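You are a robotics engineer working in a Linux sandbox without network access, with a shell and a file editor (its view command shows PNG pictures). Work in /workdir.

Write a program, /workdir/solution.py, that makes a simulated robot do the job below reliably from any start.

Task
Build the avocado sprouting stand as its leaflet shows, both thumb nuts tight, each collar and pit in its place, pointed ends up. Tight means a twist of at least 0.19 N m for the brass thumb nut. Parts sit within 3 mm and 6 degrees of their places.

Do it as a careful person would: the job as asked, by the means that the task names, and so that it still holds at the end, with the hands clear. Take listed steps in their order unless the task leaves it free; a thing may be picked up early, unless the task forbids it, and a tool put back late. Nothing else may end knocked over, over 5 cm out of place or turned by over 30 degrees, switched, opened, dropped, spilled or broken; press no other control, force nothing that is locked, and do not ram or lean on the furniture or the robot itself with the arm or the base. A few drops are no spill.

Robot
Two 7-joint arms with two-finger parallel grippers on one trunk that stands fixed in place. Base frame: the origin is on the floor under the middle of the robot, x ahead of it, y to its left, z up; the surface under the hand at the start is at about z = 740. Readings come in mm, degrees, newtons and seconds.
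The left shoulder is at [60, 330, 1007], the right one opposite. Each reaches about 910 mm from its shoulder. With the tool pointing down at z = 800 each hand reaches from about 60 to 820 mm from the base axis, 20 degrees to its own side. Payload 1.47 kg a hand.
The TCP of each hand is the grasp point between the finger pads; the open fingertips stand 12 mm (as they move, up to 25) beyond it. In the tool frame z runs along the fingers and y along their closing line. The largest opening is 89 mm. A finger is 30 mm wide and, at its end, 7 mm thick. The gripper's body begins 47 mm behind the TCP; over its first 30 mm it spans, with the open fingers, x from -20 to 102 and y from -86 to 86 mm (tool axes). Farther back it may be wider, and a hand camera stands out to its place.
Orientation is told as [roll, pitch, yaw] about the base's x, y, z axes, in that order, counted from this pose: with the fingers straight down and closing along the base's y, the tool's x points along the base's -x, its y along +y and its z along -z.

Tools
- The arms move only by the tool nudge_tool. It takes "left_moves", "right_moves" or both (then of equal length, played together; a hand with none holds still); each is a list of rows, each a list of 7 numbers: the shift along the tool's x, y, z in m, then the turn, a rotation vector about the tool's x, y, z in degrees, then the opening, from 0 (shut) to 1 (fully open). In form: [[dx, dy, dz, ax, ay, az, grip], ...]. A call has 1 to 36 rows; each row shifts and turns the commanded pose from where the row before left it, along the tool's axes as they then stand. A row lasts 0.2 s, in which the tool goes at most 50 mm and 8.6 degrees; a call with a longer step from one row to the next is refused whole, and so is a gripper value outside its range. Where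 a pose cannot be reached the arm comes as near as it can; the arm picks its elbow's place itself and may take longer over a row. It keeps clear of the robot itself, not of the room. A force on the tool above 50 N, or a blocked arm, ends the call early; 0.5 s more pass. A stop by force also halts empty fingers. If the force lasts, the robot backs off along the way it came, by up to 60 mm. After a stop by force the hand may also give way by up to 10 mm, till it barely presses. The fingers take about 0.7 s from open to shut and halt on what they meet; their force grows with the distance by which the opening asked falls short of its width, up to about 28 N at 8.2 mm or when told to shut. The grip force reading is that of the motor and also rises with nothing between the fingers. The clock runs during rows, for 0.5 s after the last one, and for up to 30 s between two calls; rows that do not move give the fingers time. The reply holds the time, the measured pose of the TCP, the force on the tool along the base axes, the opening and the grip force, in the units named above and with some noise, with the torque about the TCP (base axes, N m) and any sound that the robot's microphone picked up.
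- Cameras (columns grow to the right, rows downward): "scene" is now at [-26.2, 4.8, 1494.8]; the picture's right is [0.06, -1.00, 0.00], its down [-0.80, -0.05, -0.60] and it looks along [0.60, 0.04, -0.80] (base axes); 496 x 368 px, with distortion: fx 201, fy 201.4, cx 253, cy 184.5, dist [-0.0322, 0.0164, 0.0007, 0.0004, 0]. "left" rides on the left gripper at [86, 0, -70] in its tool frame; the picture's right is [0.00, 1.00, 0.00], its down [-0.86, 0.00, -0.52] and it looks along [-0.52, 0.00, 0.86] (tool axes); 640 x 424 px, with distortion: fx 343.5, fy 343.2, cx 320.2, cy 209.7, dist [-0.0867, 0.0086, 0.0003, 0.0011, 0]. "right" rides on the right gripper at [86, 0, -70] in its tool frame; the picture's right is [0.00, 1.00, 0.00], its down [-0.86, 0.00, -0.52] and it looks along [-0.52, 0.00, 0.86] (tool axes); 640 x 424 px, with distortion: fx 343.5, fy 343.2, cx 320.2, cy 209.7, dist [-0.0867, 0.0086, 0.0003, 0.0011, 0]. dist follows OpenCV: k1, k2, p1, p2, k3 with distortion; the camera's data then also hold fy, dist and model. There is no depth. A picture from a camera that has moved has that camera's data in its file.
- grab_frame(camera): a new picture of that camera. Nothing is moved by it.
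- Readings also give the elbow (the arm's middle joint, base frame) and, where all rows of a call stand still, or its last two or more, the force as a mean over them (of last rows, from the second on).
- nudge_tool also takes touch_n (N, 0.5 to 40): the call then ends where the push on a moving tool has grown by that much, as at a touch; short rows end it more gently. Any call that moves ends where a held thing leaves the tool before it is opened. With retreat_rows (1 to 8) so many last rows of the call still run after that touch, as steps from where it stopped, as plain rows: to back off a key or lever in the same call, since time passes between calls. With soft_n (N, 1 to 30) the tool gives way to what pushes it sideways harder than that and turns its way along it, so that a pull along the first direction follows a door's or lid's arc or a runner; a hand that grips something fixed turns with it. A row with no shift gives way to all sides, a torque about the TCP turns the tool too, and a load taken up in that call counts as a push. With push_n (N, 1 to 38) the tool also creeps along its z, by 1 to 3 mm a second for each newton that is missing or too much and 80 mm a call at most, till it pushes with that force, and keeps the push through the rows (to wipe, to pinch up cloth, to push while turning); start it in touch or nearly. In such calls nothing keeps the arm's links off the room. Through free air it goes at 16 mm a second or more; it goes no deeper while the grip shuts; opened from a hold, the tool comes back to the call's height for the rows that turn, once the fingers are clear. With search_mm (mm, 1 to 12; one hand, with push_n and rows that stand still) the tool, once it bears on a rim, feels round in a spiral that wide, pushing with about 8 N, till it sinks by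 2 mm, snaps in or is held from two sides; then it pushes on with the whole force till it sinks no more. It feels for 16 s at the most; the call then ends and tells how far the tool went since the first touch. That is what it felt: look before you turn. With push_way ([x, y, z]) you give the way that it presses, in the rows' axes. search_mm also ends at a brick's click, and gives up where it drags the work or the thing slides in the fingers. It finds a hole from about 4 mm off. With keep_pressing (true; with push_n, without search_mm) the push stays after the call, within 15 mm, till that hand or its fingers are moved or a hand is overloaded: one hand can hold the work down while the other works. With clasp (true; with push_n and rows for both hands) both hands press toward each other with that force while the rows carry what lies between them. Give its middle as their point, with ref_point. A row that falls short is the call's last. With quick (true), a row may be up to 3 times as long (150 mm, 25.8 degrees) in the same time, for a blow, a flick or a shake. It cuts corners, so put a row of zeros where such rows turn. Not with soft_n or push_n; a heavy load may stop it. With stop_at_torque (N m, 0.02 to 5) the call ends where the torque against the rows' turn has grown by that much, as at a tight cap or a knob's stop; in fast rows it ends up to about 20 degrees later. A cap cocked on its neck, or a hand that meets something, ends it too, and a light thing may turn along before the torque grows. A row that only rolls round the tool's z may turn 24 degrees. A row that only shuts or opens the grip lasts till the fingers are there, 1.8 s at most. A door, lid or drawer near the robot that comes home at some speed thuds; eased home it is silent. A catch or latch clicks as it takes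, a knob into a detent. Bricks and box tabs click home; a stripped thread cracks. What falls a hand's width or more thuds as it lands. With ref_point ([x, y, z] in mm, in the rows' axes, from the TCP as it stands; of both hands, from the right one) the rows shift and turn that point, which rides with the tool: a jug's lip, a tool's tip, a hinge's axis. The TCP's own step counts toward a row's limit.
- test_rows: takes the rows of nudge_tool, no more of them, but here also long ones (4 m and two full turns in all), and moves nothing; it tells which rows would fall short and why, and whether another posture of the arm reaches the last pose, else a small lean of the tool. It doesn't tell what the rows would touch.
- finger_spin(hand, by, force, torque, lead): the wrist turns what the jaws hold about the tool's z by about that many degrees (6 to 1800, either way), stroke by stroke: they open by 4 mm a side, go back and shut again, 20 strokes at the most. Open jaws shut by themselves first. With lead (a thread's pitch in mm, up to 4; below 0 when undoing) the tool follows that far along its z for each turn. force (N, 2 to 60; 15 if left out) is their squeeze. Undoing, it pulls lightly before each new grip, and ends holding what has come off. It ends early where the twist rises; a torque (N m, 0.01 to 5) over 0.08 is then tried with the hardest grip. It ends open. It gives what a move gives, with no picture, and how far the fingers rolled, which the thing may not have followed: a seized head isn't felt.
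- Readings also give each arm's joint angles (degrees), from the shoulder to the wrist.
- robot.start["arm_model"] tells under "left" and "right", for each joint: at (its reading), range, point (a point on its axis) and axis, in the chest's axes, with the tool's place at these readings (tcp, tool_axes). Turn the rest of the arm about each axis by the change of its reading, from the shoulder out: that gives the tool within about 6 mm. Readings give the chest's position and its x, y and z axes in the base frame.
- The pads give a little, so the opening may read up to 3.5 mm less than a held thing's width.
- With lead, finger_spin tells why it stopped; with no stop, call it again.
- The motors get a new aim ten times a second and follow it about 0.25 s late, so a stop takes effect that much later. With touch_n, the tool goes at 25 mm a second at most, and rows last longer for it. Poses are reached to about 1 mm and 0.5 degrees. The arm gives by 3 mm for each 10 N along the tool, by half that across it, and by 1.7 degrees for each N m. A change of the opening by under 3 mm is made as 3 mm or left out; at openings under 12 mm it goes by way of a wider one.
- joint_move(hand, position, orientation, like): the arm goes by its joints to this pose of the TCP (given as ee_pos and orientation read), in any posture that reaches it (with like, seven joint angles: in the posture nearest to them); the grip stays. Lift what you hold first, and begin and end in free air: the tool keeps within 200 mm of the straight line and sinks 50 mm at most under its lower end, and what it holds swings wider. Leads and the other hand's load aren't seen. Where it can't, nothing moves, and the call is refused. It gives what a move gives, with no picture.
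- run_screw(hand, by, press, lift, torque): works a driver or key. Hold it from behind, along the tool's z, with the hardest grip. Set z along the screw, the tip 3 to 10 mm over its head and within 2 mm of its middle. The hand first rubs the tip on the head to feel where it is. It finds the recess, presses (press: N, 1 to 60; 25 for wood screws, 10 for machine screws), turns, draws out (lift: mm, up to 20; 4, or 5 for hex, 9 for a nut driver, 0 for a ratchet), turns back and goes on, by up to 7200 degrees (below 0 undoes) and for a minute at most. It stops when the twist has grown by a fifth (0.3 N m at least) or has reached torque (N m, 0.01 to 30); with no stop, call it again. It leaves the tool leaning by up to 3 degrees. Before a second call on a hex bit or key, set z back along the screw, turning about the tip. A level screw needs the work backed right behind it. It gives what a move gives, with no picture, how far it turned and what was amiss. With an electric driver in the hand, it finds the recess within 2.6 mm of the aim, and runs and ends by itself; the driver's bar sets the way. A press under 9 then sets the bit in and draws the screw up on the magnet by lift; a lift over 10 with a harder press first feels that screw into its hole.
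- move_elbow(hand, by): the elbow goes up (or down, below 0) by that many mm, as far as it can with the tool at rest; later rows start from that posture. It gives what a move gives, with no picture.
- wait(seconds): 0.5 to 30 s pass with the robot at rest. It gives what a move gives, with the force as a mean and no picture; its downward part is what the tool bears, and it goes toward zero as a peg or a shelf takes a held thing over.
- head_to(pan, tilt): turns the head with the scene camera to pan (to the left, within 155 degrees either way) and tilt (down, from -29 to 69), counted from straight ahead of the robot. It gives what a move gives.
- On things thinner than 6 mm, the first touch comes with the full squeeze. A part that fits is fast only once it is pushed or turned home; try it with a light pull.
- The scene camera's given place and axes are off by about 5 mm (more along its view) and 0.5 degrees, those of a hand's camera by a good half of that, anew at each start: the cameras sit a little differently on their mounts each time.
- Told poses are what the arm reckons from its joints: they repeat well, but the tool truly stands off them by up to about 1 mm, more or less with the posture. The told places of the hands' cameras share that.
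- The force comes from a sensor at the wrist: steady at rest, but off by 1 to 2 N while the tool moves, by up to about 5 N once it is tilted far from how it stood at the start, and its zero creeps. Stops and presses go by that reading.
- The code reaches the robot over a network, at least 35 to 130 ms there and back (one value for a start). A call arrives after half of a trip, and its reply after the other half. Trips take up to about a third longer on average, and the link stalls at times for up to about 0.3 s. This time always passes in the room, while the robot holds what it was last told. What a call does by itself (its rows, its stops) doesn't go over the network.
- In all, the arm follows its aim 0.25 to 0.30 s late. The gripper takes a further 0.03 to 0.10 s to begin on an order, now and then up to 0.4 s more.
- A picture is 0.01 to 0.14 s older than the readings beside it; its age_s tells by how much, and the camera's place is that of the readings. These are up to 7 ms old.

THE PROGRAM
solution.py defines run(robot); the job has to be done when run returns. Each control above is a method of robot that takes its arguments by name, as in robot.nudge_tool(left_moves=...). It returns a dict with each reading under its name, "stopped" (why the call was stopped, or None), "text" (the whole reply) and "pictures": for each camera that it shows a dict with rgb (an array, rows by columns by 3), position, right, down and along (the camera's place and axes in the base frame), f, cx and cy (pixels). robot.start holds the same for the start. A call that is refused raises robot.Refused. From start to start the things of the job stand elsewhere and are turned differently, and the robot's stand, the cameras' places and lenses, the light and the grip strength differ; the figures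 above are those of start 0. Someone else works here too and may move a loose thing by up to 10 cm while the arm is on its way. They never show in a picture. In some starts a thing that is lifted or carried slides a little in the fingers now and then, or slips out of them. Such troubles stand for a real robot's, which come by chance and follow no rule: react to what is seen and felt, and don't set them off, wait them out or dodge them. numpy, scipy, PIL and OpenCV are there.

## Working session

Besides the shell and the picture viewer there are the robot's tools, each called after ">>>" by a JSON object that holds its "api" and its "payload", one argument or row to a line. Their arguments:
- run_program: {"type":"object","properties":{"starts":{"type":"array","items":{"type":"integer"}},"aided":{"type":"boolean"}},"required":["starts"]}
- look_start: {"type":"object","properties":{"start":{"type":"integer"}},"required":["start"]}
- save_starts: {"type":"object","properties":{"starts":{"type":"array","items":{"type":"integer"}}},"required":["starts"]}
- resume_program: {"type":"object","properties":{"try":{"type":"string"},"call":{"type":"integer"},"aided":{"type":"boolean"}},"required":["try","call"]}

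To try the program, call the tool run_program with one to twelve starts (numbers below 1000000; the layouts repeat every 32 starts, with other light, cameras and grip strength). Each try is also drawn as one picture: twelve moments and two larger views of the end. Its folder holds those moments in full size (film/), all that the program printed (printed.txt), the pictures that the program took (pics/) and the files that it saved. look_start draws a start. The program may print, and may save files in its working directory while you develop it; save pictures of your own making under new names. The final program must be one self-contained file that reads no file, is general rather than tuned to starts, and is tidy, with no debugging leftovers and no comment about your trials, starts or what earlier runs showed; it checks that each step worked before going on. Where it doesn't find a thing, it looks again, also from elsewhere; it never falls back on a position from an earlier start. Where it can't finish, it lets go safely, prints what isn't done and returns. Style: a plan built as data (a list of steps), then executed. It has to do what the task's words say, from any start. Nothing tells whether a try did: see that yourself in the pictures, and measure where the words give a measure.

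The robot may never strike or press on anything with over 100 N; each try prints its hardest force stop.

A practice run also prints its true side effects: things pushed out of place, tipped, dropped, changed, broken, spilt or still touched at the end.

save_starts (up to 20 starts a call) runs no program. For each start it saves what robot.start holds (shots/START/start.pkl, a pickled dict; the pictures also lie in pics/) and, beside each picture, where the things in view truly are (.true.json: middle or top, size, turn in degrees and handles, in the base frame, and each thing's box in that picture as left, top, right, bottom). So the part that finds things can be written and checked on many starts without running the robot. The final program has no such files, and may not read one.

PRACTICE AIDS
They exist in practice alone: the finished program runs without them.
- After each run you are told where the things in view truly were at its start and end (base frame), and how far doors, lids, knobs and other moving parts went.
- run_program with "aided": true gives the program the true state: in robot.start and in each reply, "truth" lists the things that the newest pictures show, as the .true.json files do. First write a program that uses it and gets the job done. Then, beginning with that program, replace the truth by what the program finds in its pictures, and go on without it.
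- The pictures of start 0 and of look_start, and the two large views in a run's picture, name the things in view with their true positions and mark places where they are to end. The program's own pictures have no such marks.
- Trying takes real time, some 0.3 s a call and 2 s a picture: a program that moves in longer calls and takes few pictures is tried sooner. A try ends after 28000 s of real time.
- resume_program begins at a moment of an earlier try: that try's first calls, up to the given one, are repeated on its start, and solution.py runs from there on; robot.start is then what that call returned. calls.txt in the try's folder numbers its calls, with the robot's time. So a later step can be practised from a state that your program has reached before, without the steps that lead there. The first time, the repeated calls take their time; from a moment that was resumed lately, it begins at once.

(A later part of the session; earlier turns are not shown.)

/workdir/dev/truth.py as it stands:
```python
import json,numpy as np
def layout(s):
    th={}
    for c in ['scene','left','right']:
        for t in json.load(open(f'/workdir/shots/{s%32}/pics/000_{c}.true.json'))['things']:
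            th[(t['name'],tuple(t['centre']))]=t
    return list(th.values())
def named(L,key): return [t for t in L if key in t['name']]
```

```bash
cd /workdir; cat src/70_planning.py; cat dev/tail.py; cat dev/x_drop.py
```

```text
# ---------------------------------------------------------------- planning

TIP_IN_VIEW = (-20, -10, 0, 10, 20, 30, 40, 60)
HANDLES = {RAIL: (0, 20, 39), RACK: (0, 20, 40, 60, 80), BASE: (0, 20, 40, 60, 80), HOLDER: (0, 30), STAND: (120, 135)}


def grip_on(kind, pitch, along=0.0, lying=False):
    """The tool's pose in a part's frame when it holds the part with this pitch."""
    cos, sin = math.cos(math.radians(pitch)), abs(math.sin(math.radians(pitch)))
    aside = -np.clip(pitch / 4, -7, 7) if kind.height < 30 else 0.0
    if lying:
        along += math.copysign(max(0.0, 10 * sin + 15 * cos + 0.5 - kind.width / 2), pitch)
    turn = tool_turn(0, pitch)
    return frame((along, 0, kind.low + 10 * cos + (15 - abs(aside)) * sin) - turn @ (aside, 0, finger_reach(kind.width) - 10), turn)


def pinch_on(kind, pitch, aside, inset, skew=0.0):
    """Like grip_on, with the part's middle this far from the pads' centre line and from their end."""
    turn = rotation((skew, 0, 0)) @ tool_turn(0, pitch)
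    return frame((0, 0, kind.middle) - turn @ (aside, 0, finger_reach(kind.width) - 1.5 - inset), turn)


def grip_across(kind, pitch, height, depth):
    """Like grip_on, for a part on its side: at this height on it, with the pads reaching so far past its axis at the most."""
    turn = tool_turn(0, pitch)
    along = math.copysign(max(0.0, 10 * abs(turn[0, 2]) + 15 * abs(turn[2, 2]) - depth), pitch)
    return frame((along, 0, height) - turn @ (0, 0, finger_reach(kind.width) - 10), turn)


def posture_of(pose):
    """0 for a part that stands, 1 for one on its side, 2 for one upside down."""
    return round(tilt(pose) / 90)


def either_way(sizes):
    return [value for size in sizes for value in sorted({size, -size}, reverse=True)]


def cheapest(options):
    return min(filter(None, options), key=lambda option: option.cost, default=None)


def tightness(distances):
    """What it costs to pass things at these distances."""
    return sum((12 - room) ** 2 / 10 + 20 / room - 20 / 12 if room >= 0.5 else math.inf for room in distances if room < 12)


class Grip:
    """A way to hold a part: the tool's pose in the part's frame, the turns about its axis to try and a cost of its own."""

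    def __init__(self, tool, turns, cost=0.0, only_carries=False):
        self.tool, self.turns, self.cost = tool, turns, cost
        self.sets_upright = not only_carries and tool[2, 2] < -0.1 and abs(tool[2, 1]) < 0.1


@functools.lru_cache(maxsize=None)
def grips(kind, posture):
    if kind in HANDLES:
        return [Grip(flat(0, 0, higher, turn) @ grip_on(kind, pitch, along), (0,), (abs(along) - HANDLES[kind][0]) / 4 + 10 * higher)
                for higher in (0, 2) for along in either_way(HANDLES[kind]) for turn in (0, 180)
                for pitch in either_way((0, 15, 30, 45) if kind is STAND else (0, 15))]
    turns = range(0, 360, 90 if kind.sides else 10 if posture == 1 else 15)
    pitches = (60, 50, 70, 40, 80) if posture else (0, 10, 20, 30, 40)
    if kind.layer == "pit":
        pitches = (*pitches, 100, 110, 120, 130, 140, 150) if posture else (40, 50, 60, 70) if kind is PITS["leafy"] else pitches
        behind_leaves = (40, 50) if kind is PITS["leafy"] else ()
        return [Grip(pinch_on(kind, pitch, -np.sign(pitch * (90 - abs(pitch))) * (15 - inset), inset, skew), turns,
                     cost + abs(skew) + 40 * (pitch in behind_leaves) + 5 * (pitch < 10))
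                for inset, skews, cost in ((2.7, (0,), 0), (1.2, (0,), 20), (2.7, (15, 30), 10), (-0.3, (0,), 50))
                for skew in either_way(skews) if posture or not skew for pitch in either_way(pitches)]
    if posture and kind.height < 30:
        turning = [Grip(pinch_on(kind, pitch, aside, 3.0), turns, abs(aside)) for aside in either_way((0, 4, 8, 11))
                   for pitch in either_way((55, 60, 35, 30, 90) if posture == 1 else (150, 145, 125, 120))]
        return turning + [Grip(kind.rest(2) @ grip.tool, turns) for grip in grips(kind, 0) if posture == 2]
    if kind is STAKE:
        raising = [Grip(frame((0, 0, -24 * lying)) @ grip_on(kind, pitch, lying=lying), turns,
                        60 * (lying > posture) + 50 * (pitch not in TIP_IN_VIEW))
                   for lying in (False, True)[posture > 0:] for pitch in either_way(range(30 * lying, 71, 10))]
    else:
        raising = [Grip(grip_on(kind, pitch, lying=posture > 0), turns) for pitch in either_way(pitches)]
    heights = kind.middle + {POST: 17, VASE: 32, STAKE: 42}.get(kind, 0) * np.array(either_way((0, 1, 2) if kind is STAKE else (0, 1)))
    return raising + [Grip(grip_across(kind, pitch, height, depth), turns, cost + abs(height - kind.middle) / 4, only_carries=True)
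                      for depth, cost in ((kind.width / 2 - 0.5, 0), (5.0, 15))[:1 + (kind is not STAKE)] if posture
                      for height in heights for pitch in either_way((90, 70, 110, 50, 130))]


class Stance:
    """One way for a hand to be at a part: the tool's pose, how wide the fingers are and which way they leave."""

    def __init__(self, cost, turn, tool, opening, way):
        self.cost, self.turn, self.tool, self.opening, self.way = cost, turn, tool, opening, way


class Move:
    """How one hand takes a part up and sets it down, in its place (final) or on the table."""

    def __init__(self, part, goal, hand, grip, pick, place):
        self.part, self.goal, self.hand, self.grip, self.pick, self.place = part, goal, hand, grip, pick, place
        self.cost = grip.cost + pick.cost + place.cost
        self.final = True


class Planner:
    EASY = 70.0
    HOPELESS = 170.0

    def __init__(self, scene, hands):
        self.scene, self.hands = scene, hands
        self.answers = {}

    def rise(self, part, pose):
        """How far a part has to go up from a pose to be free."""
        cloud = moved(pose, part.kind.core)
        return next((z for z in range(10, 130, 4) if self.scene.clearance(cloud + z * UP, part) > 8), 130)

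    def in_the_way(self, part, pose):
        """The loose parts that lie in or over a part's room at this pose."""
        cloud = moved(pose, part.kind.core) + np.arange(8, 90, 8)[:, None, None] * UP
        return [thing for thing, distance in self.scene.distances(cloud.reshape(-1, 3), part).items()
                if distance < -1 and thing.movable and thing.pose[2, 3] > pose[2, 3] - thing.kind.width
                and not (part.kind is RAIL and thing.kind in COLLARS.values())]

    def crowding(self, part, pose, tool, opening, way):
        """What it costs to bring the gripper this way to this pose and to close it there."""
        points = moved(tool, gripper_cloud(round(opening))) + np.array([0, 12, 30, 60])[:, None, None] * way
        room = [3 * (points[0, :, 2].min() - TABLE - 1)]
        if room[0] > 0.5:
            room += [distance - 2 * (thing.goal is None and distance < 12)
                     for thing, distance in self.scene.distances(points.reshape(-1, 3), part, 12.0).items()]
        if part.kind is PITS["leafy"]:
            room.append(part.kind.solids[-1].distance(points.reshape(-1, 3), pose))
        if part.kind.height > 60:
            room.append(part.kind.solids[-1 - (part.kind is PITS["leafy"])].distance(
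                points[:, -len(GRIPPER_BODY):].reshape(-1, 3), pose) + 4)
        if min(room) < 0.5 or self.scene.clearance(moved(tool, gripper_cloud(round(part.kind.width))), part) < -0.6:
            return math.inf
        return tightness(room)

    def reachable(self, hand, pose, grip, rise):
        """The turns in which a hand can hold a part at this pose and lift it, each as (effort, turn, tool), the easiest first."""
        options = []
        for turn in grip.turns:
            tool = pose @ flat(0, 0, 0, turn) @ grip.tool
            slant = angle_between(tool[:3, 2], -UP)
            if slant < (82 if tool[2, 3] > TABLE + 150 else 72):
                spare, twist = hand.spare_reach(shifted(tool, rise * UP)), abs(hand.twist(tool))
                if spare > 4 and twist < (150 if slant < 25 else 110):
                    options.append(((slant / 12) ** 2 + (twist / 60) ** 2 + 60 / spare, turn, tool))
        return sorted(options, key=lambda option: option[0])

    def stance(self, hand, part, pose, grip, rise, limit):
        """The best stance of a hand at a part in this pose that costs less than limit, or None."""
        question = hand, part, pose.tobytes(), grip, tuple(thing.pose.tobytes() for thing in self.scene.things if thing is not part)
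        tried, best = self.answers.get(question, (0.0, None))
        if not best and limit > tried:
            bound = limit
            for effort, turn, tool in self.reachable(hand, pose, grip, rise):
                effort += tightness([self.scene.headroom(hand.forearm(tool), part)]) if effort < bound - 0.5 else 0.0
                for room, narrowness in ((22, 0), (12, 3)):
                    opening = min(part.kind.width + room, FULL_OPENING)
                    for way in (UP, -tool[:3, 2])[:1 + (tool[2, 2] > -0.99)]:
                        if effort + narrowness < bound - 0.5:
                            cost = effort + narrowness + self.crowding(part, pose, tool, opening, way)
                            if cost < bound:
                                best, bound = Stance(cost, turn, tool, opening, way), cost
            self.answers[question] = limit, best
        return best if best and best.cost < limit else None

    def transfer(self, part, goal, upright_tool=False, limit=HOPELESS):
        """The best way to take a part from where it is to a goal with one hand, or None."""
        if self.in_the_way(part, part.pose) or self.in_the_way(part, goal):
            return None
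        rises = self.rise(part, part.pose), self.rise(part, goal)
        best = None
        for grip in grips(part.kind, posture_of(part.pose)):
            usable = tilt(goal) > 45 or grip.sets_upright and (grip.tool[2, 2] < -0.999 or not upright_tool)
            for hand in self.hands if usable else ():
                pick = self.stance(hand, part, part.pose, grip, rises[0], limit - grip.cost)
                place = pick and self.stance(hand, part, goal, grip, rises[1], limit - grip.cost - pick.cost)
                if place:
                    best = Move(part, goal, hand, grip, pick, place)
                    limit = best.cost
        return best

    def hardship(self, part, limit=HOPELESS):
        """What it costs at the least to take a part up; the limit if that is not less."""
        rise = self.rise(part, part.pose)
        for grip in () if self.in_the_way(part, part.pose) else grips(part.kind, posture_of(part.pose)):
            for hand in self.hands:
                stance = self.stance(hand, part, part.pose, grip, rise, limit - grip.cost)
                limit = grip.cost + stance.cost if stance else limit
        return limit

    def can_be_taken(self, part, limit=HOPELESS):
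        return self.hardship(part, limit) < limit

    def shove(self, board, measure, worth):
        """The slide of a board that brings a measure of hardship lowest, if that is under worth; or None."""
        start, load = board.pose, [board, *self.scene.riders(board)]
        cloud = moved(start, board.kind.solids[0].cloud(5))
        present = self.scene.distances(cloud, board)
        best = None
        for length, way in itertools.product((SHOVE / 2, SHOVE, 1.7 * SHOVE, 2.5 * SHOVE), range(0, 360, 30)):
            step = length * compass(way)
            goal = shifted(start, step)
            swept = self.scene.distances(np.vstack([cloud + step * share for share in (0.25, 0.5, 0.75, 1)]), board)
            if ((gap(goal, board.home) < SHOVE + 1 or board is self.scene.base) and self.scene.inland(goal[None, :3, 3]) > 50
                    and all(room > min(present.get(thing, 4), 4) - 0.5 for thing, room in swept.items() if thing not in load)):
                with self.scene.carried(board, goal):
                    rest = measure(worth) + length / 4 + max(0.0, 150 - self.scene.inland(goal[None, :3, 3])) / 5
                move = rest < worth and self.slide(board, goal)
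                if move:
                    best, worth, move.final, move.cost = move, rest, False, move.cost + rest
        return best

    def slide(self, board, goal):
        """The best way to grip a board and slide it to a goal, or None."""
        best, limit = None, self.HOPELESS
        held = Thing(STAND, board.pose) if self.scene.kind_of(board) is STAND else board
        for grip in grips(held.kind, 0):
            for hand in self.hands:
                pick = self.stance(hand, held, board.pose, grip, 0, limit - grip.cost)
                with self.scene.carried(board, goal):
                    place = pick and self.stance(hand, held, goal, grip, 0, limit - grip.cost - pick.cost)
                if place:
                    best = Move(board, goal, hand, grip, pick, place)
                    limit = best.cost
        return best

    @staticmethod
    def rests(part, posture, x, y):
        """The poses in which a part may be set down at a spot. A small one that is turned over is let go of just above it."""
        lift = TURNING_ROOM * (posture != posture_of(part.pose) and part.kind.height < 30)
        yaws = range(0, 360, 45) if posture == 1 else (heading(part.pose[:, 0]),)
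        return [flat(x, y, TABLE + lift, yaw) @ part.kind.rest(posture) for yaw in yaws]

    def free_spots(self, part, posture, shun):
        """Poses on the open table, far from those to shun, where a part can be set down; the roomiest first."""
        spots = []
        for x in range(360, 721, 40):
            for y in range(-400, 401, 40):
                bare = (np.linalg.norm(self.scene.clutter - (x, y), axis=1) > 90).all()
                far = all(gap(frame((x, y, 0)), other) > 150 for other in shun)
                for pose in self.rests(part, posture, x, y) if bare and far else ():
                    cloud = moved(pose, part.kind.cloud)
                    room = min([self.scene.inland(cloud[::5]) - 30, 70, *self.scene.distances(cloud, part, 70.0).values()])
                    if room > 15:
                        spots.append((pose, room - math.hypot(x - 500, y) / 12))
        return [pose for pose, _ in sorted(spots, key=second, reverse=True)]

    def aside(self, part, onward, shun=(), limit=math.inf):
        """A move to a free spot on the table, with the cost of going on from there; None if that is not under the limit.

        A fallen part is turned toward upright on the way. Where that is hard, it may be carried as it lies.
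        """
        present = posture_of(part.pose)
        best = self.relay(part, max(present - 1, int(not part.kind.stands)), onward, shun, limit)
        if present and part.kind.stands and (not best or best.cost > self.EASY):
            return self.relay(part, present, onward, shun, best.cost - 35 if best else limit) or best
        return best

    def relay(self, part, posture, onward, shun, limit):
< truncated lines 263-273 >
... 5 or move and move.cost < self.EASY:
                break
        return cheapest(found)

    def unblocked(self, parts, own_move, places=(), depth=2):
        """The best move that one of these parts has or, if it has no good one, the move of a thing that is in its way."""
        best = cheapest(map(own_move, parts))
        for part in parts if depth and (not best or best.cost > 2 * self.EASY) else ():
            for other in self.scene.neighbours((part.pose, *places), part)[:4]:
                self.scene.things.remove(other)
                freed = own_move(part)
                self.scene.things.append(other)
                if freed and (not best or freed.cost + 40 < best.cost):
                    shun = part.pose, freed.goal, self.scene.base.pose
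                    best = cheapest([best, self.unblocked([other], lambda thing: self.aside(thing, lambda: freed.cost, shun),
                                                          depth=0 if best else depth - 1)])
            present = self.hardship(part)
            for board in self.scene.boards(part) if present > self.EASY and (not best or best.part is part or not best.part.kind.stands) else ():
                best = self.shove(board, lambda limit: self.hardship(part, limit), present - 30) or best
        return best

    def next_move(self, parts, goal, upright_tool):
        """The move that best brings one of these parts nearer to the goal, straight or by way of the table."""

        def onward(part):
            posture = posture_of(part.pose)
            if posture and part.kind.height < 30:
                turns = (self.transfer(part, pose) for pose in self.rests(part, posture - 1, *part.pose[:2, 3]))
                return next((move.cost + 30 * posture for move in turns if move and move.cost < self.EASY), None)
            move = self.transfer(part, goal, upright_tool)
            return move and move.cost

        def own_move(part):
            move = self.transfer(part, goal, upright_tool)
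            if move and move.cost < self.EASY or self.in_the_way(part, goal):
                return move
            return self.aside(part, lambda: onward(part), limit=move.cost if move else math.inf) or move

        self.answers.clear()
        return cheapest(self.transfer(part, goal, upright_tool, self.EASY) for part in parts) or self.unblocked(parts, own_move, (goal,))

    def room_making(self, places):
        """A move for a part that the growing stand would hem in, or None."""
        base = self.scene.base
        self.answers.clear()

        def remoteness(_):
            tools = [base.pose @ place.goal @ frame((0, 0, 30), TOOL_DOWN) for place in places if place.kind is NUT]
            return 4 * max(0.0, 40 - min(max(hand.spare_reach(tool) for hand in self.hands) for tool in tools))

        nearer = remoteness(0) > 120 and self.shove(base, remoteness, remoteness(0))
        if nearer:
            return nearer
        for part in [thing for thing in self.scene.things if thing.movable]:
            first = next(index for index, place in enumerate(places) if place.kind is part.kind)

            def onward():
                with self.scene.filled(places[:first]):
                    move = self.transfer(part, base.pose @ places[first].goal, part.kind is NUT)
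                return move and move.cost

            cloud = moved(part.pose, part.kind.cloud)
            if BASE.solids[0].distance(cloud, base.pose) < 90:
                with self.scene.filled(places[:first]):
                    free = self.can_be_taken(part, self.EASY / 2) and STAND_ROOM.distance(cloud, base.pose) > 0
                move = not free and self.unblocked([part], lambda thing: self.aside(thing, onward))
                if move:
                    return move
        return None

    def route(self, hand, goal):
        """Poses that take a hand, with what it holds, to a goal over all that is in the way."""
        cloud = np.vstack([gripper_cloud(width) for width in {round(hand.opening), round(hand.opening if hand.part else hand.asked)}])
        if hand.part:
            cloud = np.vstack([cloud, moved(hand.hold, hand.part.kind.cloud)])

        def clearance(pose):
            return min(self.scene.clearance(moved(pose, cloud), hand.part), self.scene.headroom(hand.forearm(pose), hand.part) + 8)

        start, spare = hand.aim, 90 if hand.strained else 15
        ends = [min(16.0, clearance(pose) - 1) for pose in (start, goal)]
        lowest = max(start[2, 3], goal[2, 3])
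        best = None
        for height in np.arange(lowest, max(1200, lowest + 1), 25):
            for retreat, inward in ((0, 0), (120, 0), (-70, 0), (0, 45)):
                above = [hand.within_reach(shifted(pose, (-back, 0, height - pose[2, 3])), spare * (height > pose[2, 3]))
                         for pose, back in ((start, 0), (goal, inward))]
                middle = shifted(hand.line(*above, count=2)[0], (-retreat, 0, 0))
                corners = [start, above[0], hand.within_reach(hand.clear_of_shoulder(middle), spare), above[1], goal]
                legs = [hand.leg(a, b, 15.0) for a, b in zip(corners, corners[1:])]
                slack = math.inf
                for leg, need in zip(legs, (ends[0], 16.0, 16.0, ends[1])):
                    for pose in leg:
                        slack = min(slack, clearance(pose) - need)
                        if best and slack <= best[0]:
                            break
                if not best or slack > best[0]:
                    best = slack, corners
                if slack >= 0:
                    return hand.through(corners)
        if best[0] < -12:
            raise Trouble("there is no free way for the hand")
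        return hand.through(best[1])


# ======== development only
import pickle, time, traceback
_LOG=open('log.txt','w')
def log(*a): print(*a,file=_LOG,flush=True)
np.set_printoptions(precision=1,suppress=True,linewidth=200)
NAME={id(v):k for k,v in list(globals().items()) if isinstance(v,Kind)}; NAME.update({id(v):k for d in (COLLARS,PITS) for k,v in d.items()})
_N={'call':0,'pic':0,'B':None}
def six(T): return np.r_[T[:3,3],rotation_vector(T[:3,:3])]
_call=Link.call
def call(self,control,**a):
    r=_call(self,control,**a); _N['call']+=1
    h=a.get('hand') or ('left' if 'left_moves' in a else 'right')
    o={k:(np.round(v,2).tolist() if k=='push_way' else v) for k,v in a.items() if 'moves' not in k and k not in('hand','like','position','orientation')}
    hand=[x for x in _N['B'].hands if x.name==h][0]
    log(f"  #{_N['call']} t{r['time_s']:.0f} {h[0]} {control[:6]} n{len(a.get(h+'_moves',[]))} {o or ''} p{hand.pose[:3,3]} a{tool_angles(hand.pose[:3,:3])} F{np.array(r[h+'_ft_force'])} w{r[h+'_gripper_width']}",('STOP '+str(r['stopped']).replace('the force on the tool changed by as much as was asked','touch').split('; the commanded')[0].replace('stopped in ','').replace(' (left hand)','').replace(' (right hand)','')) if r['stopped'] else '', 'q%s'%np.array(r[h+'_joint angles']).round().astype(int) if len(a.get(h+'_moves',[]))>7 else '')
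    if control=='finger_spin' and not _N.get('fs'): _N['fs']=1; log(r['text'].replace('\n',' | '), [k for k in r if not k.startswith(('left','right'))])
    extra=[l for l in r['text'].split('\n') if not l.startswith(('left_','right_','time_s','chest','head'))and l.strip()]
    if extra and ('push_n' in a or control=='finger_spin' or any('sound' in l or 'hear' in l for l in extra)): log('      ',' | '.join(extra)[:500], 'M',r[h+'_moment'])
    return r
Link.call=call
_picture=Hand.picture
def picture(self):
    p=_picture(self); _N['call']+=1; _N['pic']+=1; p.n=_N['pic']
    pickle.dump(dict(rgb=p.rgb,told=p.told,told_tool=p.told_tool,focal=p.focal,centre=p.centre,distortion=p.distortion,mount=p.mount.copy(),opening=p.opening,hand=self.name,
        truth=_N.get('truth'),call=_N['call'],held=(NAME[id(self.part.kind)],self.hold) if self.part else None,things=[(NAME[id(t.kind)],t.pose,t.goal) for t in _N['B'].scene.things]),open('p%03d.pkl'%p.n,'wb'))
    return p
Hand.picture=picture
_grab=None
def _wrap(cls,name,before=None,after=None):
    f=getattr(cls,name)
    def g(self,*a,**k):
        if before: before(self,*a,**k)
        r=f(self,*a,**k)
        if after: after(self,r,*a,**k)
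        return r
    setattr(cls,name,g)
def _spy(s,r,*a):
    _N['B']=s; g=r.grab_frame
    def grab(**k):
        x=g(**k); _N['truth']=x.get('truth'); return x
    try: r.grab_frame=grab
    except Exception as e: log('nospy',e)
_wrap(Builder,'__init__',before=_spy)
_KIND={NAME[id(v)]:v for v in [*[v for v in list(globals().values()) if isinstance(v,Kind)],*COLLARS.values(),*PITS.values()]}
def _dump(b,st,tag='s'):
    i=list(PARTS.values()).index(st); _N['step']=i; log('STEP',i,list(PARTS)[i],'t%.1f'%b.link.reply['time_s'],'cpu %.0f'%time.process_time())
    th=[(NAME[id(t.kind)],{k:v for k,v in vars(t).items() if k not in('kind','bounded','boxes')}) for t in b.scene.things]
    pickle.dump(dict(t=b.link.reply['time_s'],things=th,table=b.scene.table,clutter=b.scene.clutter,hands=[dict(mount=h.mount,seats=h.seats,aim=h.aim,asked=h.asked) for h in b.hands]),open(tag+'%02d.pkl'%i,'wb'))
def _load(b,blob):
    import base64
    d=pickle.loads(base64.b64decode(blob)); b.scene.table=d['table']; b.scene.clutter=d.get('clutter',b.scene.clutter); _N['on']=True
    for n,v in d['things']:
        t=b.scene.add(_KIND[n],v['pose']); vars(t).update(v)
        if t.goal is not None: t.goal=[p.goal for p in PARTS.values() if p.kind is t.kind and np.allclose(p.goal,t.goal)][0]
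        if n=='BASE': b.scene.base=t
    for h,v in zip(b.hands,d['hands']): vars(h).update(v); h.aim=v.get('aim',h.pose)
_wrap(Builder,'build_in',before=_dump)
_wrap(Scene,'take_stock',before=lambda s,*a,**k:_N.update(on=False),after=lambda s,r,*a,**k:(_N.update(on=True),log('STOCK',[(NAME[id(t.kind)],*t.pose[:3,3].round().astype(int).tolist()) for t in s.things if t.goal is None],[h.mount for h in _N['B'].hands])))
_wrap(Builder,'lower',before=lambda s,h,t,*d,**k:(_N.update(pk=0),log('    home',(t@inverse(h.hold))[:3,3])),after=lambda s,r,h,t,*d,**k:log('LOWER',NAME[id(h.part.kind)],r,'pecks',_N['pk'],(h.pose@h.hold-t)[:3,3],'tilt %.1f'%angle_between((h.pose@h.hold)[:3,2],t[:3,2])))
_np=next_peck
def next_peck(m): _N['pk']+=1; return _np(m)
def _tt(p):
    th=_N.get('truth'); th=th['things'] if isinstance(th,dict) else th or []
    c=moved(p.pose,(0,0,p.kind.middle)); key={'STAKE':'stake','NUT':'nut','VASE':'glass','POST':'post','RAIL':'vase rail'}.get(NAME[id(p.kind)],NAME[id(p.kind)])
    t=sorted([t for t in th if key in t['name']],key=lambda t:np.linalg.norm(c-t['centre']))
    return 'TRUE t%s %s'%(t[0]['tilt'],t[0]['centre']) if t else ''
_wrap(Builder,'poise',after=lambda s,r,h,t:log('POISE',r,(h.pose@h.hold@frame((0,0,17))-t@frame((0,0,17)))[:3,3].round(2).tolist(),'lean',np.degrees((h.pose@h.hold)[:2,2]),'seat',t[:3,3],'nominal',(t-s.scene.base.pose@list(PARTS.values())[_N['step']].goal)[:2,3]))
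_wrap(Builder,'sits_right',after=lambda s,r,p,P,l:log('SITS',NAME[id(p.kind)],bool(r),len(P),(p.pose-s.scene.base.pose@p.goal)[:3,3],'tilt %.1f'%tilt(p.pose),np.degrees(p.pose[:2,2]),_tt(p)))
_wrap(Builder,'examine',after=lambda s,r,p:log('EXAMINED',NAME[id(p.kind)],r,p.pose[:3,3],p.pose[:3,2],_tt(p)))
def _lf(tag):
    def f(v,r,kind,pose,*a,**k):
        if _N.get('on') and len(v.pictures)<=3:
            c=(0,0,kind.low); log(f"    {tag} {NAME[id(kind)]} p{[p.n for p in v.pictures]} ag{r[1]:.2f} at{r[0][:3,3]} d{moved(r[0],c)-moved(pose,c)} r{rotation_vector(r[0][:3,:3]@pose[:3,:3].T)}")
    return f
_wrap(Views,'study',after=_lf('study')); _wrap(Views,'measure',after=lambda v,r,k,*a:_lf('meas')(v,r,k,*a) if k in(BASE,STAND) else None)
_wrap(Builder,"measure_hold",after=lambda s,r,h,p,*a:log(f"    hold p{p.n} {a} ag{r[1]:.2f}",as_six(inverse(h.pad())@r[0]@inverse(h.hold)@h.pad())))
_st=Builder.sight_tip
def _sight(s,h,p,*a):
    a0=(p.tool@h.hold)[:3,3]; _st(s,h,p,*a); log(f'    tip p{p.n}',(p.tool@h.hold)[:3,3]-a0,'from hole',((p.tool@h.hold)[:3,3]-moved(s.scene.base.pose,(*STAKE_SPOT,RAIL_TOP))))
Builder.sight_tip=_sight
_lm=(lambda s,m,*a:log('  NO MOVE') if not m else log(f"  MOVE {NAME[id(m.part.kind)]} {m.part.pose[:3,3]} {m.hand.name} final={m.final} to {m.goal[:3,3]} cost {m.cost:.0f}",*[f'{tool_angles(x.tool[:3,:3]).round()} c{x.cost:.0f}' for x in (m.pick,m.place)]))
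_wrap(Planner,'next_move',after=_lm); _wrap(Planner,'room_making',after=_lm)
_wrap(Builder,'make_room',before=lambda b:_dump(b,b.scene.places[0],'r'))
import sys
_wrap(Builder,'recover',before=lambda b:log(traceback.format_exc()) if sys.exc_info()[0] not in (None,Trouble) else None)
_init=Trouble.__init__
def _ti(self,*a): log('TROUBLE',*a); _init(self,*a)
Trouble.__init__=_ti
PLAN[:]=[(n,(lambda b,*x,f=a.__name__:getattr(b,f)(*x)),x) for n,a,x in PLAN]
_run=run
def run(robot):
    try: _run(robot); log('END t%.0f cpu %.0f pics %d'%(_N['B'].link.reply['time_s'],time.process_time(),_N['pic']))
    except Exception:
        log(traceback.format_exc()); print(traceback.format_exc()[-90:])
    try:
        r=robot.grab_frame(camera='scene'); th=r.get('truth')
        if th:
            th=th['things'] if isinstance(th,dict) else th
            pickle.dump(th,open('truth_end.pkl','wb'))
    except Exception as e: log('notruth',e)
# practice only: open the fingers in mid-carry now and then; go on after a failed step
_D={'rng':None,'done':set(),'p':globals().get('DROP',{})}
_travel=Lookout.travel
def travel(self,hand,goal):
    if _D['rng'] is None: _D['rng']=np.random.default_rng(int(abs(self.link.robot.start['left_ee_pos'][0]*10+self.scene.base.pose[0,3]*7)) if self.scene.base else None) if self.scene.base else None
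    if hand.part and _N.get('step') not in _D['done'] and 'step' in _N and hand.part.kind is list(PARTS.values())[_N['step']].kind:
        _D['done'].add(_N['step']); g=_D['rng']
        if g.random()<_D['p'].get(NAME[id(hand.part.kind)],_D['p'].get('*',0.4)):
            start=hand.aim; path=self.planner.route(hand,goal); up=[i for i,p in enumerate(path) if p[2,3]>start[2,3]+60] or [len(path)//2]
            k=up[0] if g.random()<.6 else int(g.integers(up[0],max(up[0]+1,len(path)-1)))
            if not hand.play(path[:k+1]):
                log('DROP',NAME[id(hand.part.kind)],(hand.pose@hand.hold)[:3,3]); w=hand.asked; hand.set_opening(w+22); hand.set_opening(max(w,0))
            self.check_grip(hand,'left the tool')
    return _travel(self,hand,goal)
Lookout.travel=travel
_bi=Builder.build_in; _BAD=set()
def build_in(self,place):
    i=list(PARTS.values()).index(place)
    if (i in range(8,14) and (i-3 in _BAD)) or (i>2 and _BAD&{0,1,2}) or (i==2 and _BAD&{0,1}): _BAD.add(i); return
    try: _bi(self,place)
    except Trouble as e: log('GAVEUP',i,e); print('GAVEUP',i,e); _BAD.add(i)
Builder.build_in=build_in
_ca=Builder.check_all
Builder.check_all=lambda s,P:_ca(s,[p for p in P if s.scene.occupant(p)])
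```

```bash
cd /workdir; sed -n 260,276p src/70_planning.py; python dev/sum.py 024 | cut -c1-260 | head -120
```

```text
        return best

    def relay(self, part, posture, onward, shun, limit):
        start, found, least = part.pose, [], self.hardship(part) + 20
        for spot in self.free_spots(part, posture, shun)[:120] if least < min(limit, self.HOPELESS) else ():
            part.pose = spot
            rest = onward()
            part.pose = start
            move = rest is not None and self.transfer(part, spot, limit=min(limit - rest - 20, self.HOPELESS))
            if move:
                move.final, move.cost = False, move.cost + rest + 20
            if move or rest is not None and least + rest > limit - 20:
                found.append(move)
            if len(found) > 5 or move and move.cost < self.EASY:
                break
        return cheapest(found)

== 024_start182 L22 step14 END t5037 cpu 718 pics 868 GAVEUP 6 the part is nowhere in sight | GAVEUP 7 the part is n 
   pecks POST2 POST1 STAK1 
    exT/t0; 3:fingers did not close on part; exT/t0; 3:DROP; exT/t180; 3:nut does not get tight; exT/t0; 4:relay NUT; exT/t180; 4:relay NUT; exT/t180; 4:relay NUT; exT/t0; 5:DROP; exT/t0; 6:DROP; exT/t0; exF/t0; 6:part is not where it was seen; exF/t0; 6:part 
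    bare(-76,-1,874)t4 sprou(338,136,807)t0 leafy(275,224,755)t93 bambo(39,21,846)t0
== 024_start183 L23 step1 END t2798 cpu 626 pics 446 GAVEUP 0 no hand can get at the part | GAVEUP 1 no hand can ge 
   pecks  
    exF/t26; exF/t0; exF/t0; exT/t0; exT/t0; exF/t0; exF/t0; exF/t0; exF/t0; exF/t0; 0:no hand can get at part; exT/t0; exF/t0; exF/t0; exT/t0; 0:no hand can get at part; exT/t0; exT/t0; exF/t0; exF/t0; 0:no hand can get at part; exT/t0; exF/t0; exF/t0; exF/t0
    bare(287,97,809)t0 sprou(346,90,807)t0 leafy(184,-72,757)t89 bambo(383,87,852)t0
== 024_start184 L24 step14 END t1814 cpu 197 pics 263 GAVEUP 7 no hand can get at the part | The stand is built. 
   pecks VASE1 
    4:relay NUT; 5:DROP; exT/t0; 7:DROP; exT/t90; 7:no hand can get at part; exT/t90; 7:no hand can get at part; exT/t90; 7:no hand can get at part; exT/t90; 7:no hand can get at part; exT/t90; 7:no hand can get at part; exT/t90; 7:no hand can get at part; exT
    bare(-78,1,874)t1 sprou(-0,1,871)t1 leafy(98,-202,755)t93 bambo(38,22,846)t0
== 024_start185 L25 step14 END t1390 cpu 106 pics 176 The stand is built. 
   pecks VASE1 VASE3 
    1:DROP; exT/t90; 1:relay RAIL; 1:relay POST; exT/t90; 1:sits1; 4:relay NUT; 4:sits1; 6:sits1; 13:relay leafy; 13:DROP; exT/t93; 13:part has shifted; 13:part has shifted; 14:DROP; exT/t90; 14:relay STAKE; exT/t90
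    bare(-78,0,874)t1 sprou(0,0,871)t1 leafy(76,1,893)t1 bambo(39,21,846)t0
== 024_start186 L26 step14 END t3676 cpu 498 pics 617 GAVEUP 8 no hand can get at the part | GAVEUP 13 the part does 
   pecks POST4 POST6 NUT1 VASE5 VASE5 
    4:relay NUT; 5:DROP; exT/t90; 6:DROP; exT/t0; 8:DROP; exF/t175; exF/t175; exT/t175; 8:no hand can get at part; exT/t175; 8:no hand can get at part; exT/t175; 8:no hand can get at part; exT/t175; 8:no hand can get at part; exT/t175; 8:no hand can get at par
    bare(257,137,809)t0 sprou(1,0,871)t4 leafy(479,-83,755)t90
== 024_start188 L28 step14 END t1628 cpu 151 pics 221 The stand is built. 
   pecks POST3 STAK1 
    2:DROP; exT/t0; 3:DROP; exT/t180; 3:sits1; 4:relay NUT; exT/t90; 4:relay NUT; exT/t0; 5:DROP; exT/t0; 6:DROP; exT/t90; 7:DROP; exT/t90; 7:sits1; 12:sits2; 12:part does not sit right; 13:relay leafy; exT/t93; 14:DROP; exT/t2
    bare(-78,-0,874)t0 sprou(0,0,871)t3 leafy(76,-2,893)t2 bambo(39,21,846)t0
== 024_start189 L29 step14 END t2397 cpu 278 pics 351 The stand is built. 
   pecks POST1 VASE1 VASE1 STAK1 
    2:DROP; exT/t2; 3:sits1; 4:relay NUT; 12:hand met something on way down; exT/t0; exT/t90; 12:DROP; exF/t53; exT/t53; 12:sits2; 12:part does not sit right; 13:relay leafy; 13:DROP; exT/t93; 13:relay leafy; exT/t92; 14:relay RACK; exT/t90; 14:part is not whe
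    bare(-78,0,874)t2 sprou(1,1,871)t2 leafy(76,-0,893)t5 bambo(39,21,846)t0
== 024_start191 L31 step13 END t1574 cpu 149 pics 227 GAVEUP 14 there is no free way for the hand | GAVEUP 11 there  
   pecks RAIL1 VASE1 
    0:DROP; exT/t90; 1:DROP; exT/t90; 2:DROP; exT/t6; 3:sits1; 5:DROP; exT/t0; 10:DROP; exT/t0; 12:DROP; exF/t24; exT/t2; exT/t24; 13:relay leafy; exT/t92; 14:DROP; exF/t90; exT/t90; 14:relay BASE; 14:there is no free way for hand; 14:there is no free way for 
    bare(-78,1,874)t2 sprou(-1,0,871)t3 leafy(76,2,893)t1 bambo(53,112,743)t90
```

```bash
cd /workdir; grep -v '^  #' runs/024_start183/log.txt | cut -c1-700 | head -50; cat dev/env.py | head -60; cat dev/show.py dev/crop.py dev/t_survey.py
```

```text
STOCK [('LEAFLET', 809, 29, 740), ('LEAFLET', 778, -790, 740), ('BASE', 636, 92, 740), ('RACK', 732, -155, 740), ('sprouted', 727, -197, 788), ('leafy', 600, -102, 757), ('teal', 734, 48, 740), ('yellow', 521, -116, 740), ('NUT', 565, 274, 740)] [array([-0.1, -0.9,  2.2, -0.2,  0.2,  0. , -0.1,  0.4, -0.2]), array([-1. ,  1.1,  3.3, -0. , -0.1, -0.2,  0.1, -0.4, -0.6])]
STEP 0 the post at the NEW end t90.2 cpu 16
STOCK [('LEAFLET', 809, 29, 740), ('LEAFLET', 778, -790, 740), ('BASE', 636, 92, 740), ('RACK', 732, -155, 740), ('sprouted', 727, -197, 788), ('leafy', 600, -102, 757), ('teal', 734, 48, 740), ('yellow', 521, -116, 740), ('NUT', 565, 274, 740), ('RAIL', 653, -261, 752), ('bare', 734, -145, 788), ('STAKE', 722, -240, 752), ('white', 585, -191, 741), ('POST', 797, -111, 776), ('VASE', 785, 412, 771)] [array([-0.1, -0.9,  2.2, -0.2,  0.2,  0. , -0.1,  0.4, -0.2]), array([-1. ,  1.1,  3.3, -0. , -0.1, -0.2,  0.1, -0.4, -0.6])]
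    study RAIL p[25, 26, 27] ag0.73 at[ 653.  -261.3  752.7] d[ 0.3 -0.4  0.3] r[ 0.2  0.3 -0.1]
    study RAIL p[25, 26, 27] ag0.73 at[ 653.  -261.3  752.7] d[0. 0. 0.] r[ 0. -0.  0.]
    study RAIL p[25, 26, 27] ag0.72 at[ 653.1 -261.3  753.1] d[0.1 0.  0.4] r[-0.1 -0.2  0. ]
    study RAIL p[25, 26, 27] ag0.00 at[638.2 221.5 747. ] d[0. 0. 0.] r[0. 0. 0.]
    study RAIL p[25, 26, 27] ag0.00 at[638.2 221.5 747. ] d[0. 0. 0.] r[0. 0. 0.]
    study RAIL p[25, 26, 27] ag0.00 at[638.2 221.5 747. ] d[0. 0. 0.] r[0. 0. 0.]
    study RAIL p[25, 26, 27] ag0.08 at[633.3 -37.3 747. ] d[-0.1  1.1  0. ] r[-0.  -0.   0.9]
    study RAIL p[25, 26, 27] ag0.07 at[633.2 -36.6 747. ] d[-0.1  0.7  0. ] r[-0.   0.   0.2]
    study RAIL p[25, 26, 27] ag0.07 at[633.4 -36.3 747.5] d[0.1 1.  0.5] r[-0.7 -0.1  0.2]
    study RAIL p[25, 26, 27] ag0.00 at[635.8  91.6 820. ] d[0. 0. 0.] r[0. 0. 0.]
    study RAIL p[25, 26, 27] ag0.00 at[635.8  91.6 820. ] d[0. 0. 0.] r[0. 0. 0.]
    study RAIL p[25, 26, 27] ag0.00 at[635.8  91.6 820. ] d[0. 0. 0.] r[0. 0. 0.]
EXAMINED RAIL False [ 652.7 -261.   752.4] [-0.2 -0.4  0.9] TRUE t26 [511.0, -198.0, 757.0]
    study bare p[28, 29, 30] ag0.18 at[ 734.3 -143.2  788. ] d[ 0.7  1.6 -0. ] r[0. 0. 0.]
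    study bare p[28, 29, 30] ag0.20 at[ 734.8 -142.8  830.6] d[ 1.2  2.  -0.1] r[0. 0. 0.]
    study bare p[28, 29, 30] ag0.18 at[ 733.6 -139.8  830.6] d[-1.2  3.  -0. ] r[ 0.  0. -0.]
    study bare p[28, 29, 30] ag0.18 at[ 733.7 -140.1  830.9] d[-1.1  2.7  0.3] r[0.1 0.1 0. ]
    study bare p[28, 29, 30] ag0.00 at[637.2 169.5 852.5] d[0. 0. 0.] r[0. 0. 0.]
    study bare p[28, 29, 30] ag0.00 at[637.2 169.5 895.2] d[0. 0. 0.] r[0. 0. 0.]
    study bare p[28, 29, 30] ag0.00 at[637.2 169.5 852.5] d[0. 0. 0.] r[0. 0. 0.]
    study bare p[28, 29, 30] ag0.00 at[637.2 169.5 852.5] d[0. 0. 0.] r[0. 0. 0.]
    study bare p[28, 29, 30] ag0.00 at[635.8  91.6 852.5] d[0. 0. 0.] r[0. 0. 0.]
    study bare p[28, 29, 30] ag0.00 at[635.8  91.6 895.2] d[0. 0. 0.] r[0. 0. 0.]
    study bare p[28, 29, 30] ag0.00 at[635.8  91.6 852.5] d[0. 0. 0.] r[0. 0. 0.]
    study bare p[28, 29, 30] ag0.00 at[635.8  91.6 852.5] d[0. 0. 0.] r[0. 0. 0.]
    study bare p[28, 29, 30] ag0.32 at[634.4  10.9 852.3] d[ 0.  -2.6 -0.2] r[-0. -0. -0.]
    study bare p[28, 29, 30] ag0.32 at[632.9  16.7 895.5] d[-1.4  3.2  0.3] r[0. 0. 0.]
    study bare p[28, 29, 30] ag0.34 at[634.5  10.6 852.3] d[ 0.1 -0.4 -0. ] r[-0. -0.  0.]
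    study bare p[28, 29, 30] ag0.34 at[634.3  11.  852. ] d[-0.1  0.  -0.3] r[-0.1 -0.  -0. ]
EXAMINED bare False [ 733.6 -144.8  788. ] [0. 0. 1.] TRUE t0 [728.0, -198.0, 809.0]
    study STAKE p[31, 32, 33] ag0.26 at[ 720.8 -239.4  752. ] d[-0.9  0.9 -0. ] r[-0.1 -0.   0. ]
    study STAKE p[31, 32, 33] ag0.24 at[ 720.7 -239.3  752. ] d[-0.1  0.1 -0. ] r[-0.  0. -0.]
    study STAKE p[31, 32, 33] ag0.29 at[ 720.2 -239.4  751.2] d[-0.1  1.5 -0.8] r[-0.5  0.1 -0. ]
    study STAKE p[31, 32, 33] ag0.00 at[656.1  52.2 746. ] d[ 0.  0. -0.] r[-0.  0.  0.]
    study STAKE p[31, 32, 33] ag0.00 at[656.1  52.2 746. ] d[ 0.  0. -0.] r[-0.  0. -0.]
    study STAKE p[31, 32, 33] ag0.00 at[656.1  52.2 746. ] d[ 0.1  0.  -0. ] r[-0.  0. -0.]
EXAMINED STAKE False [ 721.5 -240.   752. ] [0. 0. 1.] TRUE t0 [716.0, -293.0, 852.0]
    study white p[34, 35, 36] ag1.21 at[ 585.3 -190.9  739.8] d[ 0.3  0.2 -0.8] r[-0.1  0.2 -0. ]
    study white p[34, 35, 36] ag0.32 at[ 586.6 -193.   759.3] d[ 1.6 -1.9  0.6] r[0.2 0.3 0. ]
    study white p[34, 35, 36] ag1.21 at[ 585.3 -190.9  739.8] d[-0.  0.  0.] r[ 0.  0. -0.]
    study white p[34, 35, 36] ag0.72 at[ 586.  -192.7  742.8] d[ 0.4 -1.1  2.9] r[-11.   -4.   -0.1]
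    study white p[34, 35, 36] ag1.21 at[ 585.3 -190.9  739.8] d[-0.  -0.  -0.1] r[ 0.   0.2 -0. ]
    study white p[34, 35, 36] ag0.33 at[ 585.6 -190.9  757.6] d[ 0.3 -0.  -0.4] r[-0.   0.2  0. ]
    study white p[34, 35, 36] ag1.21 at[ 585.3 -190.9  739.8] d[-0.  0.  0.] r[ 0.  0. -0.]
    study white p[34, 35, 36] ag0.73 at[ 585.9 -192.7  742.8] d[ 0.4 -1.1  2.9] r[-11.1  -3.9  -0.1]
    study white p[34, 35, 36] ag0.00 at[637.2 169.5 848. ] d[0. 0. 0.] r[0. 0. 0.]
    study white p[34, 35, 36] ag0.00 at[637.2 169.5 866. ] d[0. 0. 0.] r[0. 0. 0.]
import sys,glob,pickle,os,time,json
sys.path.insert(0,'/workdir/dev')
for _f in sorted(glob.glob('/workdir/src/*.py')): exec(compile(open(_f).read(),_f,'exec'))
from truth import layout,named
np.set_printoptions(precision=2,suppress=True,linewidth=200)
def load(f,mount=None):
    data,_,r=pickle.load(open(f,'rb'))
    h=min(('left','right'),key=lambda h:np.linalg.norm(np.array(r[h+'_ee_pos'])-data['position']))
    tool=frame(r[h+'_ee_pos'],Rotation.from_euler('xyz',r[h+'_orientation'],degrees=True).as_matrix()@TOOL_DOWN)
    p=Picture(data,np.zeros(9) if mount is None else mount,tool,r[h+'_gripper_width']); p.hand=h; p.name=f; return p
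def draw(p,pose,edges,matches=None,scale=2,im=None):
    if im is None: im=cv2.resize(p.rgb[:,:,::-1].copy(),None,fx=scale,fy=scale,interpolation=cv2.INTER_CUBIC)
    f=lambda u:(int((u[0]+.5)*scale),int((u[1]+.5)*scale))
    for e in edges:
        for u in p.pixels(moved(pose,e.points)): cv2.circle(im,f(np.clip(u,-5000,5000)),1,(0,255,0),-1)
    if matches is not None:
        for u in matches.targets: cv2.circle(im,f(u),1,(0,0,255),-1)
    return im
def tile(ims,cols,out='/workdir/pics/m.png'):
    H=max(i.shape[0] for i in ims);W=max(i.shape[1] for i in ims)
    ims=[np.pad(i,((0,H-i.shape[0]),(0,W-i.shape[1]),(0,0))) for i in ims]
    while len(ims)%cols: ims.append(np.zeros_like(ims[0]))
    cv2.imwrite(out,np.vstack([np.hstack(ims[i:i+cols]) for i in range(0,len(ims),cols)]))
def dd(s): return f'/workdir/runs/007_start33' if s==33 else f'/workdir/runs/008_start{s}'
SURV=(33,34,35,39,41,42,48,50,55)
def survey(s,cal=False,names=('near','far','midfar','midnear')):
    C=pickle.load(open('/workdir/dev/cal.pkl','rb')); out=[]
    for h in ('left','right'):
        m=np.r_[C[(s,h)][0],0,0,0] if cal else np.zeros(9)
        out+=[load(f'{dd(s)}/{h}_{n}.pkl',m) for n in names if os.path.exists(f'{dd(s)}/{h}_{n}.pkl')]
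    return out
KIND={k:v for k,v in list(globals().items()) if isinstance(v,Kind)}; KIND.update(COLLARS); KIND.update(PITS)
def lp(run,n):
    d=pickle.load(open(glob.glob(f'/workdir/runs/{run}*/p{n:03d}.pkl')[0],'rb')); T=d['told']
    p=Picture(dict(rgb=d['rgb'],right=T[:3,0],down=T[:3,1],along=T[:3,2],position=T[:3,3],f=d['focal'][0],fy=d['focal'][1],cx=d['centre'][0],cy=d['centre'][1],dist=d['distortion']),d['mount'],d['told_tool'],d['opening'])
    p.truth=d.get('truth'); p.truth=p.truth['things'] if isinstance(p.truth,dict) else p.truth; p.call=d.get('call'); p.held=d['held']; p.things=d['things']; p.n=n; p.hand=d['hand']; return p
def six(T): return np.r_[T[:3,3],rotation_vector(T[:3,:3])]

def scene_of(p):
    S=Scene()
    for n,T,g in p.things:
        t=S.add(KIND[n],T); t.goal=g; t.name=n
        if n=='BASE': S.base=t
    return S
def pics(run): return sorted(int(f[-7:-4]) for f in glob.glob(glob.glob(f'/workdir/runs/{run}*')[0]+'/p[0-9]*.pkl'))
# show.py run cols scale n1 n2 .. [-o] (-o: overlay believed poses)
exec(open('/workdir/dev/env.py').read())
a=[x for x in sys.argv[1:] if x!='-o']; ims=[]; sc=float(a[2])
for n in a[3:]:
    r=a[0]
    if ':' in n: r,n=n.split(':')
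    p=lp(r,int(n)); im=cv2.resize(p.rgb[:,:,::-1].copy(),None,fx=sc,fy=sc,interpolation=cv2.INTER_CUBIC if sc>=1 else cv2.INTER_AREA)
    if '-o' in sys.argv:
        for nm,T in [(t[0],t[1]) for t in p.things]+([(p.held[0],p.tool@p.held[1])] if p.held else []):
            if ((moved(T,KIND[nm].cloud)-p.eye)@p.pose[:3,2]).min()<10: continue
            for e in KIND[nm].all_edges(p,T):
                for u in p.pixels(moved(T,e.points[::2])):
                    u=((u+.5)*sc).astype(int)
                    if 0<=u[0]<im.shape[1] and 0<=u[1]<im.shape[0]: im[u[1],u[0]]=(0,255,0)
    cv2.putText(im,str(n),(4,16),0,.6,(0,0,255),2); ims.append(im)
tile(ims,int(a[1]))
# crop.py RUN cols half scale n:x,y,z ... [-o]  -> crops around a 3D point (last point is reused)
exec(open('/workdir/dev/env.py').read())
a=[x for x in sys.argv[1:] if x!='-o']; ims=[]; half=float(a[2]); size=int(a[3]); r=a[0]
for it in a[4:]:
    if '/' in it: r,it=it.split('/')
    n=it.split(':')[0]
    if ':' in it: pt=np.array(it.split(':')[1].split(','),float)
    p=lp(r,int(n)); u=p.pixels(pt); sc=size/2/(half*p.focal[0]/((pt-p.eye)@p.pose[:3,2]))
    M=np.array([[sc,0,size/2-sc*u[0]],[0,sc,size/2-sc*u[1]]]); im=cv2.warpAffine(p.rgb[:,:,::-1].copy(),M,(size,size),flags=cv2.INTER_CUBIC)
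    if '-o' in sys.argv:
        for nm,T in [(t[0],t[1]) for t in p.things]:
            if np.linalg.norm(moved(T,KIND[nm].cloud)-pt,axis=1).min()>25: continue
            for e in KIND[nm].all_edges(p,T):
                for v in p.pixels(moved(T,e.points)):
                    v=np.round(M@[*v,1]).astype(int)
                    if 0<=v[0]<size and 0<=v[1]<size: im[v[1],v[0]]=(0,255,0)
    cv2.putText(im,n,(4,16),0,.5,(0,0,255),1); ims.append(im)
tile(ims,int(a[1]))
exec(open('/workdir/dev/env.py').read())
for run in sys.argv[1:]:
    P=[lp(run,n) for n in range(1,17)]; q=lp(run,17); M={}
    for n in range(17,60):
        try: p=lp(run,n); M[p.hand]=p.mount
        except Exception: break
        if len(M)==2: break
    for p in P:
        if p.hand in M: p.mount[:]=M[p.hand]; p.recalibrated()
    S=Scene(list(PARTS.values())); S.chart(P[:8]); S.base=S.add(BASE,[t for t in q.things if t[0]=='BASE'][0][1]); S.take_stock(P)
    NAME={id(v):k for k,v in KIND.items()}
    print(run,'base',S.base.pose[:2,3].round(),'leaflets',[t.pose[:2,3].round().tolist() for t in S.loose(LEAFLET)],'nuts',[t.pose[:2,3].round().tolist() for t in S.loose(NUT)],'missing',[NAME[id(k)] for k in STOCK if S.missing(k)>0],flush=True)
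```

```bash
cd /workdir; python dev/show.py 024_start183 4 0.6 1 2 3 4 5 6 7 8 9 10 11 12 13 14 15 16 -o; ls runs/024_start183 | head -5; ls runs/024_start183 | tail; cat dev/truth.py
```

```text
calls.txt
film
film.png
log.txt
p001.pkl
p444.pkl
p445.pkl
p446.pkl
pics
printed.txt
r00.pkl
s00.pkl
s01.pkl
solution.py
truth_end.pkl
import json,numpy as np
def layout(s):
    th={}
    for c in ['scene','left','right']:
        for t in json.load(open(f'/workdir/shots/{s%32}/pics/000_{c}.true.json'))['things']:
            th[(t['name'],tuple(t['centre']))]=t
    return list(th.values())
def named(L,key): return [t for t in L if key in t['name']]
```

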